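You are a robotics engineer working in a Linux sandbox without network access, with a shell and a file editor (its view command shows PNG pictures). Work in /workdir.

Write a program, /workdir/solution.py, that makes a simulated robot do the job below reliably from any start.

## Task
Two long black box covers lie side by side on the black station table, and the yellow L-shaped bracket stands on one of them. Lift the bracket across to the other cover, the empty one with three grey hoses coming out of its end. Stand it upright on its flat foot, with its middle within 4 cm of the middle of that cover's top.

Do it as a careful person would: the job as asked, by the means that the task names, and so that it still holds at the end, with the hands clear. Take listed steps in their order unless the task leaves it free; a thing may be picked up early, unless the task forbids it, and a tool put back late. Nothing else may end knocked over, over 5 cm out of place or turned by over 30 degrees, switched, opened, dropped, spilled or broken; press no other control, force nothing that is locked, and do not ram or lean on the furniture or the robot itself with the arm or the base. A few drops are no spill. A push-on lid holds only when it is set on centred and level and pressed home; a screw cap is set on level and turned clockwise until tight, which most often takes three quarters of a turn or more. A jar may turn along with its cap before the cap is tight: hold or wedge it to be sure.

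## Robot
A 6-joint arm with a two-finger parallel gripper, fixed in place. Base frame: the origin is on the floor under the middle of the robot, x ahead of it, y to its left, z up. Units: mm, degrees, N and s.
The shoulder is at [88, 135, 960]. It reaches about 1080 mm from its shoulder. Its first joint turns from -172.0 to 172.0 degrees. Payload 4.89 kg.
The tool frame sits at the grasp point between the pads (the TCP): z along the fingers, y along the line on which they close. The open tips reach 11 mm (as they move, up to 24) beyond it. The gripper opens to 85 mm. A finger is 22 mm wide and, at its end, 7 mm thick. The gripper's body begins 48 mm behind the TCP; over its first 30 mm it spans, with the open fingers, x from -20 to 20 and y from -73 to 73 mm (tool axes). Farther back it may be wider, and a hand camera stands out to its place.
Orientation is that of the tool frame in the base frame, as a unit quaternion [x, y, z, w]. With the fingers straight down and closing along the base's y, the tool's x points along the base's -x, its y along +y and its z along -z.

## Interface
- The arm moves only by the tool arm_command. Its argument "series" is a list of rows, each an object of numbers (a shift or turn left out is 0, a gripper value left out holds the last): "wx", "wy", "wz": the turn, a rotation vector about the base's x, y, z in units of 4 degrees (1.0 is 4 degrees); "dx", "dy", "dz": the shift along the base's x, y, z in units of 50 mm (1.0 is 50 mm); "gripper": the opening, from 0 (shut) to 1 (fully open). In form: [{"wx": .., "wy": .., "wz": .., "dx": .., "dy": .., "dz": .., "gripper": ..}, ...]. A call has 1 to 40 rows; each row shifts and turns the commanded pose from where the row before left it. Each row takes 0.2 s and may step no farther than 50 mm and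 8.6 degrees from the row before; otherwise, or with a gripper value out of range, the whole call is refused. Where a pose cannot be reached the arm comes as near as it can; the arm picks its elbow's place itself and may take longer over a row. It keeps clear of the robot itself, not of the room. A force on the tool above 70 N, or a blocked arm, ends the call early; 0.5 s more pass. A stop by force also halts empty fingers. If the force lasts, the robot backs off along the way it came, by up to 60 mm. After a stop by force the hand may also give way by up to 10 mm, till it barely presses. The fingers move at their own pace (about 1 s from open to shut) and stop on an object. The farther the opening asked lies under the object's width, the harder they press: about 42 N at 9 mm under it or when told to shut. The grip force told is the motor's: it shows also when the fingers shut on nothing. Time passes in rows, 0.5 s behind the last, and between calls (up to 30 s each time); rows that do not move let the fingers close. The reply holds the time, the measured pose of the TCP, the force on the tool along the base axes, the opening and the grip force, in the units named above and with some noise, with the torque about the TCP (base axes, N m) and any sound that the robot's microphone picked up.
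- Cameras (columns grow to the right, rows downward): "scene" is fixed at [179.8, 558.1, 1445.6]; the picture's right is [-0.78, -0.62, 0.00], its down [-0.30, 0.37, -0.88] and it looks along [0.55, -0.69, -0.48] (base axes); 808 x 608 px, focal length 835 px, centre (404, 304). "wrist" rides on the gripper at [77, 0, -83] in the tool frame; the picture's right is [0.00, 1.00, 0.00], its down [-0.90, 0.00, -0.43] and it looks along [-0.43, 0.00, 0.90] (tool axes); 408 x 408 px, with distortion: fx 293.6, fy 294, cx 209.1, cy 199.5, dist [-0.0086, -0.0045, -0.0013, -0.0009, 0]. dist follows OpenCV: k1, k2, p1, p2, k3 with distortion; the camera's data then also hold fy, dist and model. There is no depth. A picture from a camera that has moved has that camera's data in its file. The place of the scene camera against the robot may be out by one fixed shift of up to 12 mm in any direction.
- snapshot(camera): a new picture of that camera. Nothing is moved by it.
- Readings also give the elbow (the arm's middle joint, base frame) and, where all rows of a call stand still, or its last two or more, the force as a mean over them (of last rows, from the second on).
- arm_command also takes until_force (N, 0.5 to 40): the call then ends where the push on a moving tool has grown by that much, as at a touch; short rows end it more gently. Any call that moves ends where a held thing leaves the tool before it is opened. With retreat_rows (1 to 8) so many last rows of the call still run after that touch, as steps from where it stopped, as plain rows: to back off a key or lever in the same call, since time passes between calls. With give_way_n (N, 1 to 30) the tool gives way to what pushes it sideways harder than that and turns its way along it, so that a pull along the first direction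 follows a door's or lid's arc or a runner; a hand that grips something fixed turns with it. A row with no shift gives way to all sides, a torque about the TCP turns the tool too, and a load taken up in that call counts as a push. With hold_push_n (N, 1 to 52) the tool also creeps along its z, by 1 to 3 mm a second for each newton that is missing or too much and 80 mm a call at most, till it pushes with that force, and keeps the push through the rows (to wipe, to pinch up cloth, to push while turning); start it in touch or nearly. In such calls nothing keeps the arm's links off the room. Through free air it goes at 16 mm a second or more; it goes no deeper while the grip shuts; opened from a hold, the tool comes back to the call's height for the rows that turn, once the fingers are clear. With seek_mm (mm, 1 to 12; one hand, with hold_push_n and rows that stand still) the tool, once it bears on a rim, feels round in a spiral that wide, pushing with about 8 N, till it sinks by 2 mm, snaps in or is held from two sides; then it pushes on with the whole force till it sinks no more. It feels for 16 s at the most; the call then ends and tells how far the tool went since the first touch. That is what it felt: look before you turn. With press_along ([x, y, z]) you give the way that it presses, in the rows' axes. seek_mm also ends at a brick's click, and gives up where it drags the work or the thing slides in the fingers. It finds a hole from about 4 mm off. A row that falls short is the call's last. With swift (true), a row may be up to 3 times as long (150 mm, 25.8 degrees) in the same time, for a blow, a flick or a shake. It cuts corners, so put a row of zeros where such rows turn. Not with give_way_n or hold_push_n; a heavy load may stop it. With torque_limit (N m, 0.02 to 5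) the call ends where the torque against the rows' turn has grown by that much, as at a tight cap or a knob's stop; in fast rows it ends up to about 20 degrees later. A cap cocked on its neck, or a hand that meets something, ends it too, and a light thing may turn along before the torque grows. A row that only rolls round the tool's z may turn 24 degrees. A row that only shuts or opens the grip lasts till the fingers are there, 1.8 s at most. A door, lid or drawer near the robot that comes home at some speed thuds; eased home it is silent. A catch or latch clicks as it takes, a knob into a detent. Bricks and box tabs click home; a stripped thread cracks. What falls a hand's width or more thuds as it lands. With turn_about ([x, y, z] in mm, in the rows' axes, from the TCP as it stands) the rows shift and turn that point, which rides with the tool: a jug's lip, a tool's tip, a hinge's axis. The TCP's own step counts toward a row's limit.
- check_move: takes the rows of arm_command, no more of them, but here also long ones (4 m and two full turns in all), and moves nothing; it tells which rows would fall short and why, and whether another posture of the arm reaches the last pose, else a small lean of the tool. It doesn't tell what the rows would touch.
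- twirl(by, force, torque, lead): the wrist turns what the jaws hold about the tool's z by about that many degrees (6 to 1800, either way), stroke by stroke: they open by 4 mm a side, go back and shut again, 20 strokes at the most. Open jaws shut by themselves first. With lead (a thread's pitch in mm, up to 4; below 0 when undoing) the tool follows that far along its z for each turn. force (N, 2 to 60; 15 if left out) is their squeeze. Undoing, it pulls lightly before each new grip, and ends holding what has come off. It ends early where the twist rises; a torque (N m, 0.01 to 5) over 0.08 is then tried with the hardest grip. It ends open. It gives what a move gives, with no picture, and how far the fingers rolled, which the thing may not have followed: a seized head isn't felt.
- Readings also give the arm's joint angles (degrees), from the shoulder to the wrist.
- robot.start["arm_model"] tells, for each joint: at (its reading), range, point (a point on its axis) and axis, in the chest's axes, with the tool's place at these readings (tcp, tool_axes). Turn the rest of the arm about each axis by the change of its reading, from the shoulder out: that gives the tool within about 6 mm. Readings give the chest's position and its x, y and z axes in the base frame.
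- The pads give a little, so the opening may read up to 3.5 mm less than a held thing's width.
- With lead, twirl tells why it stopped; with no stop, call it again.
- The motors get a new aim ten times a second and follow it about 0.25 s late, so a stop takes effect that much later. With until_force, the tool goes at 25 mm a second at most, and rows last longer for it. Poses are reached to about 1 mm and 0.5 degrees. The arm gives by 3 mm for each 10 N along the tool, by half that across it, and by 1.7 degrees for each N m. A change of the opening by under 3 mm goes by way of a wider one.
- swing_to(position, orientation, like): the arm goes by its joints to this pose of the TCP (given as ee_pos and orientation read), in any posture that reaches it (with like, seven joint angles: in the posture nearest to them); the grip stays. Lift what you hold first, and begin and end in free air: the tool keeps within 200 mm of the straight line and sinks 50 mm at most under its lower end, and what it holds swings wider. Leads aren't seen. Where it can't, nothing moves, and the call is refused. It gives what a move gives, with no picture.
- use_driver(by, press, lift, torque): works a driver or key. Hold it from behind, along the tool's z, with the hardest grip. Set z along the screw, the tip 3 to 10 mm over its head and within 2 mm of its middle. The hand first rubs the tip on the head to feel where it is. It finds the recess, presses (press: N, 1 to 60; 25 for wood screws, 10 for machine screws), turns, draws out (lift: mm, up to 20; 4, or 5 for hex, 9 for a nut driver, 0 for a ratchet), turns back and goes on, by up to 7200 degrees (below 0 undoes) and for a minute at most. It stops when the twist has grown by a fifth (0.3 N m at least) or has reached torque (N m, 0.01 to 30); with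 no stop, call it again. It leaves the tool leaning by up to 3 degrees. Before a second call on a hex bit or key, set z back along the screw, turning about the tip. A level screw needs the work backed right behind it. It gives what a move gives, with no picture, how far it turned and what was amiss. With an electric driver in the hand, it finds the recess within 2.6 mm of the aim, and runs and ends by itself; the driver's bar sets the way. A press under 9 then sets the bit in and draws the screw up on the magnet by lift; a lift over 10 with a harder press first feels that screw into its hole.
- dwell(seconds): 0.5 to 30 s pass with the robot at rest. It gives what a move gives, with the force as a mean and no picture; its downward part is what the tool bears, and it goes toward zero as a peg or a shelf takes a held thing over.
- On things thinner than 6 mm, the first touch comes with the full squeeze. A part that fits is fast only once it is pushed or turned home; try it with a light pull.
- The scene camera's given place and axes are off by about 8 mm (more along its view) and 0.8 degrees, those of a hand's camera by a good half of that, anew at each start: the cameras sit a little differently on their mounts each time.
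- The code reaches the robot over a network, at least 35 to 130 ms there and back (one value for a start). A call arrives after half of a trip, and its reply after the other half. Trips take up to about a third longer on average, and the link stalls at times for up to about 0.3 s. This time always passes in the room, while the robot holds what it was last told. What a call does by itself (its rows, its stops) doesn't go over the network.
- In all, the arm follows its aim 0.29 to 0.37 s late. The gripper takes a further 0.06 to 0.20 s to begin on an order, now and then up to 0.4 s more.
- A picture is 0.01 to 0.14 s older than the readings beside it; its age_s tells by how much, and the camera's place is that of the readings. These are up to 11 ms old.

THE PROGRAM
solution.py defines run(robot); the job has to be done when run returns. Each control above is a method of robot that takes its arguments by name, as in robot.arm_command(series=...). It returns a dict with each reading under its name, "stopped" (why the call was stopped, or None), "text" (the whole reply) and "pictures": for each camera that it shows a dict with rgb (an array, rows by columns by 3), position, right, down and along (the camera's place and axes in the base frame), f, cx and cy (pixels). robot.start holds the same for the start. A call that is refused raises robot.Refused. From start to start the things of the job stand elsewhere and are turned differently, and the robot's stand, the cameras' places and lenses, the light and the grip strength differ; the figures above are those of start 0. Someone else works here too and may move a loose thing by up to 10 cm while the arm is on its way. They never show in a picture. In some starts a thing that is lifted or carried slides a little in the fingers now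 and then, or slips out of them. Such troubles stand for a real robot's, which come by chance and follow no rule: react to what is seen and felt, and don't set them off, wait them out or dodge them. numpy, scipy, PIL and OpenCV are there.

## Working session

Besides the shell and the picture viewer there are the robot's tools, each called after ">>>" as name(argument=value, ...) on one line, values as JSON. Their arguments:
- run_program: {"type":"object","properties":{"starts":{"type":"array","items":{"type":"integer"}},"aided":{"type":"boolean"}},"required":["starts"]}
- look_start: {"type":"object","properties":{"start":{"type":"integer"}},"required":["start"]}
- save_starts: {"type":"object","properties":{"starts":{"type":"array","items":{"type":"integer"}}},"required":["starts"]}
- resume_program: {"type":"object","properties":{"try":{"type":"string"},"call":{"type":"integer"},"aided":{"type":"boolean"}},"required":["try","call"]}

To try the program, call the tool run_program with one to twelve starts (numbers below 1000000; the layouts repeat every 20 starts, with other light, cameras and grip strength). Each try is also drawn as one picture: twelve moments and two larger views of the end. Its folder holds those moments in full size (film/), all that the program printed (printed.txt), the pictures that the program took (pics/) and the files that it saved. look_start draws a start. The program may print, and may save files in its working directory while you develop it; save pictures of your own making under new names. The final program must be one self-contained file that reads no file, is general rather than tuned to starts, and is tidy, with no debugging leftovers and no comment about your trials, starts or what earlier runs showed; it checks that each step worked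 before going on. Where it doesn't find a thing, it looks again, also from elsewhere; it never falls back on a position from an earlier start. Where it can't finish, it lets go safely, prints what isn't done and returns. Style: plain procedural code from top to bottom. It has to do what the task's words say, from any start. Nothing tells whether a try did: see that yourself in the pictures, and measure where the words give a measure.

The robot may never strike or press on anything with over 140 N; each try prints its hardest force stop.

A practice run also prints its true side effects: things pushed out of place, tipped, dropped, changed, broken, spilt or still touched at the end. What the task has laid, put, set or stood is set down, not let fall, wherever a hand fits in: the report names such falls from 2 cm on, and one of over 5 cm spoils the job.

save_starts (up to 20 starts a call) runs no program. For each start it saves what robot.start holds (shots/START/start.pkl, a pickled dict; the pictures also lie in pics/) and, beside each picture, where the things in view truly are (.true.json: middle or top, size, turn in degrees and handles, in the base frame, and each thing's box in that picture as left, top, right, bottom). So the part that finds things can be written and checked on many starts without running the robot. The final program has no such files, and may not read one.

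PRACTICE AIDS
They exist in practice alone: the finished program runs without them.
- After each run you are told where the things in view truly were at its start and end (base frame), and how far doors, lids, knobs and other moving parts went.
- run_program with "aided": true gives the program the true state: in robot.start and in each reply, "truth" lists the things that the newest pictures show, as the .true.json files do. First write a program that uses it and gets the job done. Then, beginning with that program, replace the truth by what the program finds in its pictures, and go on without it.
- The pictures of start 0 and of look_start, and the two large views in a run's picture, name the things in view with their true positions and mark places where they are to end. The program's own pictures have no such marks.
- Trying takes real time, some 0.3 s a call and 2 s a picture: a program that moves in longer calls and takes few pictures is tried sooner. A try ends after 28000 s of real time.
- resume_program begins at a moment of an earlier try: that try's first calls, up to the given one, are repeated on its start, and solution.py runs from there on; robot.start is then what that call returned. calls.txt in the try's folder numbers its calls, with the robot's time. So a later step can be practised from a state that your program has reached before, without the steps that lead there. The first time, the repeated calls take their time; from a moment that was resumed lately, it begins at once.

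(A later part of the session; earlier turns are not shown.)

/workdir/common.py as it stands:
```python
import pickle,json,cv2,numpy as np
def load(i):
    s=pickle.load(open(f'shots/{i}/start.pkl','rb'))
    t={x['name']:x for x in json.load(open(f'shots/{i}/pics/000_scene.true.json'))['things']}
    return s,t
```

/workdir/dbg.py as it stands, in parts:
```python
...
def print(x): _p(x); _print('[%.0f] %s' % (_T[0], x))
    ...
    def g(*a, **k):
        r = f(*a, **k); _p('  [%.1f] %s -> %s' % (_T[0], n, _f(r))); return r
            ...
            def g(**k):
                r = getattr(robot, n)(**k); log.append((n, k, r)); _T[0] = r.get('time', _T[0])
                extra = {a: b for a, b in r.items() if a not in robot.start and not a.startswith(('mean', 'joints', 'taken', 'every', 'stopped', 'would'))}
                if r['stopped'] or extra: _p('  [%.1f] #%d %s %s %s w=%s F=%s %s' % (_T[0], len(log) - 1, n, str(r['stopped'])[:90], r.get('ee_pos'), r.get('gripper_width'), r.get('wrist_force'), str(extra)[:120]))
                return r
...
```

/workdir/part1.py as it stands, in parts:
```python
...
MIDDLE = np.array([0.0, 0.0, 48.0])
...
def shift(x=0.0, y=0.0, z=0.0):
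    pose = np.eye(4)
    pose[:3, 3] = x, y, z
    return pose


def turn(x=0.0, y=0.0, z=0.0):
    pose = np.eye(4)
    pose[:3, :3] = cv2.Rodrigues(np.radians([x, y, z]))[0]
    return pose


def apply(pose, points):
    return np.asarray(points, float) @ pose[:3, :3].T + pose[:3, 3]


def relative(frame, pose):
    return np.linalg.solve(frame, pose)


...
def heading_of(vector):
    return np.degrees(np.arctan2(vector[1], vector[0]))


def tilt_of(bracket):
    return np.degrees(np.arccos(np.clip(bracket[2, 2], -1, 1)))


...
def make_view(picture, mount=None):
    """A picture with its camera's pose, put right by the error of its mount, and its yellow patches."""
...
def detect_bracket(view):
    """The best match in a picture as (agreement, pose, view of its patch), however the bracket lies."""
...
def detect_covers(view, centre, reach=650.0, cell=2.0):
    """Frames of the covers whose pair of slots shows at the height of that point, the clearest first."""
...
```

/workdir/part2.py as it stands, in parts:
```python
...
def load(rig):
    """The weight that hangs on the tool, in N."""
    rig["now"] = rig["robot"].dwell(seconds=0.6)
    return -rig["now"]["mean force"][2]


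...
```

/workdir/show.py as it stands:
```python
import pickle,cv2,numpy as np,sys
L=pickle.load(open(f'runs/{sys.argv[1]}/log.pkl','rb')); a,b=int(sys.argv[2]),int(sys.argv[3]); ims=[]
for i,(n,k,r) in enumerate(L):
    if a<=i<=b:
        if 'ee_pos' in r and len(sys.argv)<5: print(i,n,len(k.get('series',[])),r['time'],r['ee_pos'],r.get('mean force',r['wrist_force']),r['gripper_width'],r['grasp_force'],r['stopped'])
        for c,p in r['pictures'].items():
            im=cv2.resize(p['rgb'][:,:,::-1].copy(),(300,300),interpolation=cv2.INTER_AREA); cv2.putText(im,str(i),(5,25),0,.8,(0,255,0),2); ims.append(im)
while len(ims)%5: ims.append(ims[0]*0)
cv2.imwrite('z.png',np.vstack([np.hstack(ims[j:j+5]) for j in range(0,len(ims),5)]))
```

```bash
cd /workdir && cat > t1.py <<'E'
from part1 import *
from common import load
import time,pickle
from multiprocessing import Pool
np.set_printoptions(suppress=True,precision=1)
def one(i):
    s,t=load(i); b=t['yellow bracket']; g=t['right black cover']; G=shift(*g['top'])@turn(z=g['yaw']); out=[]
    for cam in ('scene','wrist'):
        t0=time.time(); v=make_view(s['pictures'][cam]); a,B,_=detect_bracket(v); t1=time.time()
        cs=detect_covers(v,np.r_[b['centre'][:2],880])
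        out.append(str((i,cam,round(a,2),None if B is None else (apply(B,MIDDLE)-b['centre'],round((heading_of(B[:,0])-b['yaw']+180)%360-180),round(tilt_of(B))),'%.1f %.1f'%(t1-t0,time.time()-t1),[(*relative(G,c)[:2,3].round().tolist(),round(heading_of(relative(G,c)[:,0]))) for c in cs[:3]])))
    return '\n'.join(out)
if __name__=='__main__':
    for i in range(20): print(one(i),flush=True)
E
nproc; time python t1.py; cat part1.py part2.py dbg.py > solution.py
```

```text
2
(0, 'scene', np.float64(0.99), (array([11.9, -0.7,  9.2]), 2, 0), '0.4 1.1', [(38.0, -3.0, 2), (-358.0, -15.0, 2)])
(0, 'wrist', np.float64(0.98), (array([-4.1,  3.1, -4.1]), 0, 0), '0.2 1.0', [(-385.0, 1.0, 0), (-3.0, 3.0, 0)])
(1, 'scene', np.float64(0.99), (array([-15.8,  10.7,   0.2]), 1, 0), '0.4 1.1', [(-8.0, -1.0, 1), (-396.0, -10.0, 1)])
(1, 'wrist', np.float64(0.98), (array([-4.5, -4.2,  4.8]), 0, 0), '0.3 1.2', [(-380.0, -11.0, -1)])
(2, 'scene', np.float64(0.98), (array([-10.4,  -3. ,  -8.1]), 0, 0), '0.4 1.0', [(0.0, -2.0, 0), (-382.0, -4.0, 0)])
(2, 'wrist', 0.0, None, '0.0 0.9', [])
(3, 'scene', np.float64(0.97), (array([ 0.2, 15.2,  3.3]), -1, 0), '0.4 0.9', [(6.0, 8.0, 0), (-382.0, 12.0, 0)])
(3, 'wrist', np.float64(0.98), (array([-8.4, -0.6,  8.4]), 0, 0), '0.2 1.0', [(-386.0, -6.0, 0), (8.0, 0.0, 0)])
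(4, 'scene', np.float64(0.98), (array([-9.2,  1.5,  8.8]), 1, 0), '0.4 1.0', [(-1.0, 5.0, 0), (-391.0, -1.0, 0)])
(4, 'wrist', np.float64(0.88), (array([ 6.3, -0.3,  0.2]), 1, 0), '0.2 0.9', [])
(5, 'scene', np.float64(0.97), (array([-17.9,  -0.5,  -6.7]), 0, 1), '0.4 1.0', [(0.0, -14.0, -1), (-377.0, -16.0, 1)])
(5, 'wrist', np.float64(0.94), (array([  5.3,  -0.9, -14.4]), 0, 0), '0.3 0.9', [])
(6, 'scene', np.float64(0.94), (array([-13.9,   1.8, -11.5]), 0, 0), '0.4 0.9', [(2.0, -8.0, 0), (-380.0, -10.0, 0)])
(6, 'wrist', 0.0, None, '2.1 1.0', [])
(7, 'scene', np.float64(0.92), (array([-24.1,  -6.1, -10.7]), 1, 0), '0.4 1.0', [(-6.0, -4.0, 0), (-392.0, -6.0, 0)])
(7, 'wrist', np.float64(0.95), (array([ 3.3, -6.2,  1.3]), 0, 0), '0.2 1.0', [(10.0, -10.0, 0), (-378.0, -10.0, 0)])
(8, 'scene', np.float64(0.97), (array([ 10.9,   9. , -18.7]), 1, 0), '0.4 0.9', [(25.0, 0.0, 0), (-357.0, -4.0, 0)])
(8, 'wrist', 0.0, None, '2.4 0.9', [(17.0, 2.0, 0), (-381.0, -2.0, 0)])
(9, 'scene', np.float64(0.98), (array([12.8,  9.9,  6. ]), 0, 0), '0.4 1.0', [(25.0, 14.0, 0), (-367.0, 8.0, 0)])
(9, 'wrist', np.float64(0.97), (array([  3.2,  -7.1, -16.8]), 0, 0), '0.3 1.1', [(-383.0, -4.0, 0), (-41.0, -2.0, 2)])
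(10, 'scene', np.float64(0.98), (array([ 7.3,  7.2, 12.3]), -1, 0), '0.4 0.9', [(9.0, 3.0, 0), (-381.0, 3.0, 0)])
(10, 'wrist', np.float64(0.71), (array([ 78.1, -12.7, -43.8]), -133, 149), '1.5 1.0', [])
(11, 'scene', np.float64(0.98), (array([ -4.4,   9.2, -13.9]), 0, 0), '0.4 0.9', [(10.0, 6.0, 0), (-372.0, 0.0, 0)])
(11, 'wrist', np.float64(0.98), (array([ 5.9,  2.8, -5.7]), 0, 0), '0.2 1.1', [(-382.0, 2.0, 0)])
(12, 'scene', np.float64(0.98), (array([-16.7, -11.9,  -3.1]), 1, 0), '0.3 0.9', [(-6.0, 5.0, 1), (-390.0, -2.0, 1)])
(12, 'wrist', 0.0, None, '1.0 1.0', [(-378.0, -7.0, 1), (7.0, -63.0, 1)])
(13, 'scene', np.float64(0.94), (array([-4.1, -0.4, -2.3]), -1, 0), '0.4 1.0', [(3.0, 4.0, 1), (-385.0, 1.0, -1)])
(13, 'wrist', 0.0, None, '0.0 0.8', [])
(14, 'scene', np.float64(0.99), (array([-15.3,  12.5,  -4.1]), 0, 0), '0.4 0.9', [(-395.0, 12.0, 0), (-7.0, 16.0, 0)])
(14, 'wrist', np.float64(0.98), (array([ 3. , -7.2,  3.8]), 1, 0), '0.3 0.8', [(13.0, -8.0, 0), (-375.0, -12.0, 0)])
(15, 'scene', np.float64(0.98), (array([-1.4, 10.1,  6.5]), 0, 0), '0.3 0.8', [(6.0, 12.0, 0), (-382.0, 6.0, 0)])
(15, 'wrist', 0.0, None, '1.7 0.8', [(-8.0, 0.0, 0), (-388.0, -2.0, 0)])
(16, 'scene', np.float64(0.99), (array([ 0.1, -2.1,  0.6]), -2, 0), '0.3 0.7', [(-383.0, -10.0, 0), (11.0, -12.0, 0)])
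(16, 'wrist', np.float64(0.68), (array([-13.2,  20.2,  24.2]), -15, 7), '0.9 0.8', [])
(17, 'scene', np.float64(0.93), (array([ -4.3,   5.3, -14.6]), 0, 0), '0.4 0.8', [(16.0, 4.0, -1), (-367.0, 3.0, 1)])
(17, 'wrist', 0.0, None, '1.9 0.8', [(-379.0, -1.0, 1)])
(18, 'scene', np.float64(0.98), (array([-12. , -14.8,  10.1]), 0, 0), '0.3 0.8', [(-4.0, -14.0, 0), (-400.0, -20.0, 0)])
(18, 'wrist', np.float64(0.6), (array([ 43.1, -44. , -88.4]), -25, 49), '1.0 0.8', [])
(19, 'scene', np.float64(0.96), (array([-8.9, -3.1, -6.6]), 1, 0), '0.3 0.8', [(6.0, -3.0, 1), (-376.0, -9.0, 1)])
(19, 'wrist', 0.0, None, '1.4 0.7', [])
real	1m1.045s
user	1m2.782s
sys	0m2.579s
```

>>> run_program(starts=[13,14,15,16,17,18,19,23,43,63,25,30])

```text
start 13: the program ran to its end; ended at 57 s after 45 calls; force stops 0; side effects: none; picture: runs/005_start13/film.png
truly, at the start (base frame, mm): yellow bracket middle [331.0, 465.0, 928.0], turned -29.0 degrees; right black cover top [686.0, 643.0, 880.0], turned 45.0 degrees; brass spigot middle [590.0, 10.0, 783.0], turned 45.0 degrees; parts pallet middle [568.0, 33.0, 765.0], turned 45.0 degrees; brass spigot middle [540.0, -40.0, 783.0], turned 45.0 degrees
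truly, at the end (base frame, mm): yellow bracket middle [691.0, 645.0, 928.0], turned 45.0 degrees; right black cover top [686.0, 643.0, 880.0], turned 45.0 degrees; top chuck jaw middle [480.0, 694.0, 849.0], slid to 0.0 (shut 0.0, open 12.0); right chuck jaw middle [499.0, 712.0, 804.0], slid to 0.0 (shut 0.0, open 12.0); left chuck jaw middle [462.0, 675.0, 804.0], slid to 0.0 (shut 0.0, open 12.0)
truly, parts that move: top chuck jaw slides from 0 (shut) to 12 (open) mm: 0 at the start, 0 to 0 on the way, 0 at the end; left chuck jaw slides from 0 (shut) to 12 (open) mm: 0 at the start, 0 to 0 on the way, 0 at the end; right chuck jaw slides from 0 (shut) to 12 (open) mm: 0 at the start, 0 to 0 on the way, 0 at the end
[57] Done: the bracket stands 1 mm from the middle of the other cover.

start 14: the program ran to its end; ended at 58 s after 47 calls; force stops 0; side effects: none; picture: runs/005_start14/film.png
truly, at the start (base frame, mm): yellow bracket middle [621.0, 122.0, 928.0], turned 55.0 degrees; right black cover top [990.0, 20.0, 880.0], turned 0.0 degrees; top chuck jaw middle [880.0, 201.0, 849.0], slid to 0.0 (shut 0.0, open 12.0); left chuck jaw middle [854.0, 201.0, 804.0], slid to 0.0 (shut 0.0, open 12.0); right chuck jaw middle [907.0, 201.0, 804.0], slid to 0.0 (shut 0.0, open 12.0)
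truly, at the end (base frame, mm): yellow bracket middle [994.0, 19.0, 928.0], turned 1.0 degrees; right black cover top [990.0, 20.0, 880.0], turned 0.0 degrees; top chuck jaw middle [880.0, 201.0, 849.0], slid to 0.0 (shut 0.0, open 12.0); right chuck jaw middle [907.0, 201.0, 804.0], slid to 0.0 (shut 0.0, open 12.0); left chuck jaw middle [854.0, 201.0, 804.0], slid to 0.0 (shut 0.0, open 12.0); red reject bin middle [907.0, 403.0, 819.0], turned 0.0 degrees; white nylon block middle [1074.0, -267.0, 758.0], turned 2.0 degrees
truly, parts that move: top chuck jaw slides from 0 (shut) to 12 (open) mm: 0 at the start, 0 to 0 on the way, 0 at the end; left chuck jaw slides from 0 (shut) to 12 (open) mm: 0 at the start, 0 to 0 on the way, 0 at the end; right chuck jaw slides from 0 (shut) to 12 (open) mm: 0 at the start, 0 to 0 on the way, 0 at the end
[58] Done: the bracket stands 0 mm from the middle of the other cover.

start 15: the program ran to its end; ended at 260 s after 164 calls; force stops 0; side effects: none; picture: runs/005_start15/film.png
truly, at the start (base frame, mm): yellow bracket middle [638.0, 140.0, 928.0], turned -79.0 degrees; right black cover top [990.0, -30.0, 880.0], turned 0.0 degrees
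truly, at the end (base frame, mm): yellow bracket middle [998.0, -31.0, 928.0], turned 0.0 degrees; right black cover top [990.0, -30.0, 880.0], turned 0.0 degrees; top chuck jaw middle [880.0, 151.0, 849.0], slid to 0.0 (shut 0.0, open 12.0); right chuck jaw middle [907.0, 151.0, 804.0], slid to 0.0 (shut 0.0, open 12.0); left chuck jaw middle [854.0, 151.0, 804.0], slid to 0.0 (shut 0.0, open 12.0); red reject bin middle [907.0, 353.0, 819.0], turned 0.0 degrees
truly, parts that move: top chuck jaw slides from 0 (shut) to 12 (open) mm: 0 at the start, 0 to 0 on the way, 0 at the end; left chuck jaw slides from 0 (shut) to 12 (open) mm: 0 at the start, 0 to 0 on the way, 0 at the end; right chuck jaw slides from 0 (shut) to 12 (open) mm: 0 at the start, 0 to 0 on the way, 0 at the end
[45] The bracket left the fingers.
[93] The bracket left the fingers.
[186] The bracket moved in the fingers; setting it down to grip it anew.
[260] Done: the bracket stands 2 mm from the middle of the other cover.

start 16: the program ran to its end; ended at 60 s after 52 calls; force stops 0; side effects: none; picture: runs/005_start16/film.png
truly, at the start (base frame, mm): yellow bracket middle [629.0, 188.0, 928.0], turned 176.0 degrees; right black cover top [990.0, 20.0, 880.0], turned 0.0 degrees
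truly, at the end (base frame, mm): yellow bracket middle [994.0, 18.0, 928.0], turned 180.0 degrees; right black cover top [990.0, 20.0, 880.0], turned 0.0 degrees; top chuck jaw middle [880.0, 201.0, 849.0], slid to 0.0 (shut 0.0, open 12.0); right chuck jaw middle [907.0, 201.0, 804.0], slid to 0.0 (shut 0.0, open 12.0); left chuck jaw middle [854.0, 201.0, 804.0], slid to 0.0 (shut 0.0, open 12.0); white nylon block middle [1052.0, -267.0, 758.0], turned 2.0 degrees
truly, parts that move: top chuck jaw slides from 0 (shut) to 12 (open) mm: 0 at the start, 0 to 0 on the way, 0 at the end; left chuck jaw slides from 0 (shut) to 12 (open) mm: 0 at the start, 0 to 0 on the way, 0 at the end; right chuck jaw slides from 0 (shut) to 12 (open) mm: 0 at the start, 0 to 0 on the way, 0 at the end
[26] The fingers did not get round the bracket; looking again.
[60] Done: the bracket stands 1 mm from the middle of the other cover.

start 17: the program ran to its end; ended at 88 s after 71 calls; force stops 0; side effects: none; picture: runs/005_start17/film.png
truly, at the start (base frame, mm): yellow bracket middle [305.0, 490.0, 928.0], turned 73.0 degrees; right black cover top [686.0, 643.0, 880.0], turned 45.0 degrees
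truly, at the end (base frame, mm): yellow bracket middle [689.0, 647.0, 928.0], turned 46.0 degrees; right black cover top [686.0, 643.0, 880.0], turned 45.0 degrees; top chuck jaw middle [480.0, 694.0, 849.0], slid to 0.0 (shut 0.0, open 12.0); right chuck jaw middle [499.0, 712.0, 804.0], slid to 0.0 (shut 0.0, open 12.0); left chuck jaw middle [462.0, 675.0, 804.0], slid to 0.0 (shut 0.0, open 12.0); red reject bin middle [357.0, 856.0, 819.0], turned 45.0 degrees; white nylon block middle [970.0, 522.0, 758.0], turned 47.0 degrees
truly, parts that move: top chuck jaw slides from 0 (shut) to 12 (open) mm: 0 at the start, 0 to 0 on the way, 0 at the end; left chuck jaw slides from 0 (shut) to 12 (open) mm: 0 at the start, 0 to 0 on the way, 0 at the end; right chuck jaw slides from 0 (shut) to 12 (open) mm: 0 at the start, 0 to 0 on the way, 0 at the end
[37] The bracket moved in the fingers; setting it down to grip it anew.
[88] Done: the bracket stands 1 mm from the middle of the other cover.

start 18: the program ran to its end; ended at 198 s after 167 calls; force stops 0; side effects: bracket on the floor; picture: runs/005_start18/film.png
truly, at the start (base frame, mm): yellow bracket middle [638.0, 108.0, 928.0], turned 106.0 degrees; right black cover top [990.0, -30.0, 880.0], turned 0.0 degrees
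truly, at the end (base frame, mm): right black cover top [990.0, -30.0, 880.0], turned 0.0 degrees
truly, parts that move: top chuck jaw slides from 0 (shut) to 12 (open) mm: 0 at the start, 0 to 0 on the way, 0 at the end; left chuck jaw slides from 0 (shut) to 12 (open) mm: 0 at the start, 0 to 0 on the way, 0 at the end; right chuck jaw slides from 0 (shut) to 12 (open) mm: 0 at the start, 0 to 0 on the way, 0 at the end
[40] The bracket left the fingers.
[64] The bracket left the fingers.
[95] The bracket is not where it was seen; looking again.
[137] The bracket left the fingers.
[198] Not done: the bracket is lost from view.

start 19: the program ran to its end; ended at 55 s after 43 calls; force stops 0; side effects: none; picture: runs/005_start19/film.png
truly, at the start (base frame, mm): yellow bracket middle [484.0, -313.0, 928.0], turned 139.0 degrees; right black cover top [644.0, -686.0, 880.0], turned -45.0 degrees
truly, at the end (base frame, mm): yellow bracket middle [649.0, -689.0, 928.0], turned 134.0 degrees; right black cover top [644.0, -686.0, 880.0], turned -45.0 degrees; top chuck jaw middle [694.0, -480.0, 849.0], slid to 0.0 (shut 0.0, open 12.0); right chuck jaw middle [713.0, -499.0, 804.0], slid to 0.0 (shut 0.0, open 12.0); left chuck jaw middle [676.0, -461.0, 804.0], slid to 0.0 (shut 0.0, open 12.0); white nylon block middle [372.0, -819.0, 758.0], turned -43.0 degrees
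truly, parts that move: top chuck jaw slides from 0 (shut) to 12 (open) mm: 0 at the start, 0 to 0 on the way, 0 at the end; left chuck jaw slides from 0 (shut) to 12 (open) mm: 0 at the start, 0 to 0 on the way, 0 at the end; right chuck jaw slides from 0 (shut) to 12 (open) mm: 0 at the start, 0 to 0 on the way, 0 at the end
[54] Done: the bracket stands 2 mm from the middle of the other cover.

start 23: the program ran to its end; ended at 60 s after 53 calls; force stops 0; side effects: none; picture: runs/005_start23/film.png
truly, at the start (base frame, mm): yellow bracket middle [668.0, 136.0, 928.0], turned 114.0 degrees; right black cover top [1040.0, 20.0, 880.0], turned 0.0 degrees; brass spigot middle [525.0, -360.0, 783.0], turned 0.0 degrees; brass spigot middle [453.0, -360.0, 783.0], turned 0.0 degrees; parts pallet middle [525.0, -328.0, 765.0], turned 0.0 degrees; steel spigot middle [381.0, -360.0, 783.0], turned 0.0 degrees; steel spigot middle [525.0, -428.0, 783.0], turned 0.0 degrees; steel spigot middle [453.0, -428.0, 783.0], turned 0.0 degrees; steel spigot middle [381.0, -428.0, 783.0], turned 0.0 degrees
truly, at the end (base frame, mm): yellow bracket middle [1043.0, 19.0, 928.0], turned -179.0 degrees; right black cover top [1040.0, 20.0, 880.0], turned 0.0 degrees; top chuck jaw middle [930.0, 201.0, 849.0], slid to 0.0 (shut 0.0, open 12.0); left chuck jaw middle [904.0, 201.0, 804.0], slid to 0.0 (shut 0.0, open 12.0); white nylon block middle [1009.0, -229.0, 758.0], turned 2.0 degrees
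truly, parts that move: top chuck jaw slides from 0 (shut) to 12 (open) mm: 0 at the start, 0 to 0 on the way, 0 at the end; left chuck jaw slides from 0 (shut) to 12 (open) mm: 0 at the start, 0 to 0 on the way, 0 at the end; right chuck jaw slides from 0 (shut) to 12 (open) mm: 0 at the start, 0 to 0 on the way, 0 at the end
[60] Done: the bracket stands 1 mm from the middle of the other cover.

start 43: the program ran to its end; ended at 65 s after 55 calls; force stops 0; side effects: none; picture: runs/005_start43/film.png
truly, at the start (base frame, mm): yellow bracket middle [668.0, 136.0, 928.0], turned 114.0 degrees; right black cover top [1040.0, 20.0, 880.0], turned 0.0 degrees; brass spigot middle [525.0, -360.0, 783.0], turned 0.0 degrees; brass spigot middle [453.0, -360.0, 783.0], turned 0.0 degrees; parts pallet middle [525.0, -328.0, 765.0], turned 0.0 degrees; steel spigot middle [525.0, -428.0, 783.0], turned 0.0 degrees; steel spigot middle [381.0, -360.0, 783.0], turned 0.0 degrees; steel spigot middle [453.0, -428.0, 783.0], turned 0.0 degrees
truly, at the end (base frame, mm): yellow bracket middle [1045.0, 19.0, 928.0], turned -179.0 degrees; right black cover top [1040.0, 20.0, 880.0], turned 0.0 degrees; top chuck jaw middle [930.0, 201.0, 849.0], slid to 0.0 (shut 0.0, open 12.0); right chuck jaw middle [957.0, 201.0, 804.0], slid to 0.0 (shut 0.0, open 12.0); left chuck jaw middle [904.0, 201.0, 804.0], slid to 0.0 (shut 0.0, open 12.0); white nylon block middle [1009.0, -229.0, 758.0], turned 2.0 degrees
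truly, parts that move: top chuck jaw slides from 0 (shut) to 12 (open) mm: 0 at the start, 0 to 0 on the way, 0 at the end; left chuck jaw slides from 0 (shut) to 12 (open) mm: 0 at the start, 0 to 0 on the way, 0 at the end; right chuck jaw slides from 0 (shut) to 12 (open) mm: 0 at the start, 0 to 0 on the way, 0 at the end
[65] Done: the bracket stands 1 mm from the middle of the other cover.

start 63: the program ran to its end; ended at 60 s after 53 calls; force stops 0; side effects: none; picture: runs/005_start63/film.png
truly, at the start (base frame, mm): yellow bracket middle [668.0, 136.0, 928.0], turned 114.0 degrees; right black cover top [1040.0, 20.0, 880.0], turned 0.0 degrees
truly, at the end (base frame, mm): yellow bracket middle [1043.0, 18.0, 928.0], turned 180.0 degrees; right black cover top [1040.0, 20.0, 880.0], turned 0.0 degrees; top chuck jaw middle [930.0, 201.0, 849.0], slid to 0.0 (shut 0.0, open 12.0); right chuck jaw middle [957.0, 201.0, 804.0], slid to 0.0 (shut 0.0, open 12.0); left chuck jaw middle [904.0, 201.0, 804.0], slid to 0.0 (shut 0.0, open 12.0); white nylon block middle [1009.0, -229.0, 758.0], turned 2.0 degrees
truly, parts that move: top chuck jaw slides from 0 (shut) to 12 (open) mm: 0 at the start, 0 to 0 on the way, 0 at the end; left chuck jaw slides from 0 (shut) to 12 (open) mm: 0 at the start, 0 to 0 on the way, 0 at the end; right chuck jaw slides from 0 (shut) to 12 (open) mm: 0 at the start, 0 to 0 on the way, 0 at the end
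[60] Done: the bracket stands 2 mm from the middle of the other cover.

start 25: the program ran to its end; ended at 60 s after 47 calls; force stops 0; side effects: none; picture: runs/005_start25/film.png
truly, at the start (base frame, mm): yellow bracket middle [453.0, -312.0, 928.0], turned -180.0 degrees; right black cover top [644.0, -686.0, 880.0], turned -45.0 degrees
truly, at the end (base frame, mm): yellow bracket middle [644.0, -688.0, 928.0], turned 136.0 degrees; right black cover top [644.0, -686.0, 880.0], turned -45.0 degrees; top chuck jaw middle [694.0, -480.0, 849.0], slid to 0.0 (shut 0.0, open 12.0); right chuck jaw middle [713.0, -499.0, 804.0], slid to 0.0 (shut 0.0, open 12.0); left chuck jaw middle [676.0, -461.0, 804.0], slid to 0.0 (shut 0.0, open 12.0); white nylon block middle [360.0, -926.0, 758.0], turned -43.0 degrees
truly, parts that move: top chuck jaw slides from 0 (shut) to 12 (open) mm: 0 at the start, 0 to 0 on the way, 0 at the end; left chuck jaw slides from 0 (shut) to 12 (open) mm: 0 at the start, 0 to 0 on the way, 0 at the end; right chuck jaw slides from 0 (shut) to 12 (open) mm: 0 at the start, 0 to 0 on the way, 0 at the end
[59] Done: the bracket stands 2 mm from the middle of the other cover.

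start 30: the program ran to its end; ended at 60 s after 45 calls; force stops 0; side effects: none; picture: runs/005_start30/film.png
truly, at the start (base frame, mm): yellow bracket middle [635.0, 101.0, 928.0], turned -71.0 degrees; right black cover top [990.0, -30.0, 880.0], turned 0.0 degrees
truly, at the end (base frame, mm): yellow bracket middle [994.0, -31.0, 928.0], turned -1.0 degrees; right black cover top [990.0, -30.0, 880.0], turned 0.0 degrees; top chuck jaw middle [880.0, 151.0, 849.0], slid to 0.0 (shut 0.0, open 12.0); right chuck jaw middle [907.0, 151.0, 804.0], slid to 0.0 (shut 0.0, open 12.0); left chuck jaw middle [854.0, 151.0, 804.0], slid to 0.0 (shut 0.0, open 12.0); red reject bin middle [907.0, 353.0, 819.0], turned 0.0 degrees; white nylon block middle [864.0, -317.0, 758.0], turned 2.0 degrees
truly, parts that move: top chuck jaw slides from 0 (shut) to 12 (open) mm: 0 at the start, 0 to 0 on the way, 0 at the end; left chuck jaw slides from 0 (shut) to 12 (open) mm: 0 at the start, 0 to 0 on the way, 0 at the end; right chuck jaw slides from 0 (shut) to 12 (open) mm: 0 at the start, 0 to 0 on the way, 0 at the end
[60] Done: the bracket stands 0 mm from the middle of the other cover.
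```

```bash
cd /workdir && cat runs/005_start18/dbg.txt | cut -c1-260; python show.py 005_start18 20 135 q
```

```text
  [0.0] detect_bracket -> (0.98, P[626.1  93.1 890.2][105.9   0.    0. ], .)
  [3.3] detect_bracket -> (0.97, P[634.8 107.7 875.4][106.1  -0.1   0.3], .)
  [8.4] detect_bracket -> (0.98, P[640.  103.9 878.3][105.9   0.    0.1], .)
  [12.1] detect_bracket -> (0.98, P[636.3 105.3 875.6][106.3  -0.1   0.8], .)
  [12.1] fit_mount -> (0.97, P[638.3 108.8 880.5][106.2  -0.1   0. ], P[ 1.6 -0.1 -3.7][ 0.2  0.2 -0.7])
  [12.1] detect_covers -> (P[986.3 -43.2 880.5][0. 0. 0.], P[590.3 -51.2 880.5][0. 0. 0.])
  [16.8] detect_covers -> (P[995.3 -29.2 880.5][0. 0. 0.])
  [20.3] detect_covers -> (P[608.3 -33.2 880.5][0. 0. 0.])
  [20.3] plan_transfer -> (P[ 0.7 31.  54.7][  0.  15. 180.], P[995.3 -29.2 880.5][180.   0.   0.])
  [26.4] fit_near -> (0.90, P[640.1 107.1 878.3][106.7  -0.9  -0.3])
  [29.3] fit_near -> (0.95, P[639.3 108.5 880.2][106.2  -0.5   0.2])
  [33.2] fit_near -> (0.92, P[639.5 108.7 880.1][106.1   0.2   0.1])
  [35.5] pick -> True
  [38.6] load -> -1.11
  [39.8] load -> -1.11
The bracket left the fingers.
  [40.9] load -> -0.96
  [45.0] detect_bracket -> (0.95, P[637.5 118.7 878.8][106.7  -0.   -0.1], .)
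  [45.0] plan_transfer -> (P[ 0.7 31.  54.7][  0.  15. 180.], P[995.3 -29.2 880.5][180.   0.   0.])
  [48.8] fit_near -> (0.93, P[637.5 118.8 880.3][106.6  -0.1   0.2])
  [51.5] fit_near -> (0.95, P[637.6 118.9 880.2][106.4   0.3   0.1])
  [55.6] fit_near -> (0.94, P[638.  119.  880.2][106.5   0.2   0.1])
  [57.7] pick -> True
  [60.8] load -> 6.23
  [60.8] fit_near -> (0.94, P[638.2 120.6 928. ][106.2   0.3   0.2])
  [60.8] measure_grip -> P[ 0.1 32.6 53.8][  0.1  14.9 179.9]
  [64.2] #54 arm_command stopped in row 14: the held thing left the tool; the commanded pose is now the measured on [880.6, -8.6, 982.2] w=0.1 F=[-2.2, 0.6, 2.0] {'heard': 'thud'}
The bracket left the fingers.
  [68.7] detect_bracket -> (0.00, None, .)
  [73.0] detect_bracket -> (0.97, P[746.1  65.2 749.7][63.3  0.  -0.1], .)
  [76.5] detect_bracket -> (0.98, P[747.1  65.2 749.9][63.3  0.  -0.1], .)
  [76.5] plan_transfer -> (P[31. 31. 86.][ 90.   0. 180.], P[608.3 -33.2 880.5][90.  0.  0.])
  [88.5] fit_near -> (0.84, P[746.4  65.  750.5][63.4  0.1  0. ])
  [91.2] fit_near -> (0.80, P[746.8  64.5 750.6][63.3  0.  -0. ])
  [95.3] fit_near -> (0.60, P[750.1  64.1 742.4][62.9  0.5  2.9])
The bracket is not where it was seen; looking again.
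  [99.1] pick -> False
  [99.1] detect_bracket -> (0.86, P[746.6  65.  750.6][63.4 -0.   0. ], .)
  [104.9] detect_bracket -> (0.98, P[746.3  64.9 750.9][63.4 -0.1 -0. ], .)
  [104.9] plan_transfer -> (P[31. 31. 86.][ 90.   0. 180.], P[608.3 -33.2 880.5][90.  0.  0.])
  [115.5] fit_near -> (0.84, P[746.4  64.8 750.7][63.6  0.1  0. ])
  [118.2] fit_near -> (0.86, P[746.8  64.7 750.4][63.3  0.1 -0. ])
  [122.2] fit_near -> (0.62, P[747.7  63.9 749.8][62.2 -0.1 -0.5])
  [124.3] pick -> True
  [133.7] load -> 6.38
  [133.7] fit_near -> (0.79, P[748.2  63.6 925.6][63.5  0.2 -0.2])
  [133.7] measure_grip -> P[29.6 30.8 85.8][  89.9   -0.5 -179.7]
The bracket left the fingers.
  [139.0] #128 arm_command None [576.6, -1.0, 1011.1] w=52.6 F=[0.1, -0.1, 0.4] {'heard': 'thud, thud'}
  [141.3] detect_bracket -> (0.00, None, .)
  [147.0] detect_bracket -> (0.00, None, .)
  [150.1] detect_bracket -> (0.00, None, .)
  [155.4] detect_bracket -> (0.00, None, .)
  [159.2] detect_bracket -> (0.00, None, .)
  [159.2] detect_bracket -> (0.00, None, .)
  [159.2] detect_bracket -> (0.00, None, .)
  [163.7] detect_bracket -> (0.00, None, .)
  [163.7] detect_bracket -> (0.00, None, .)
  [169.9] detect_bracket -> (0.00, None, .)
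  [169.9] detect_bracket -> (0.00, None, .)
  [178.0] detect_bracket -> (0.00, None, .)
  [178.0] detect_bracket -> (0.00, None, .)
  [184.8] detect_bracket -> (0.00, None, .)
  [188.7] detect_bracket -> (0.00, None, .)
  [193.9] detect_bracket -> (0.00, None, .)
  [197.8] detect_bracket -> (0.00, None, .)
Not done: the bracket is lost from view.
```

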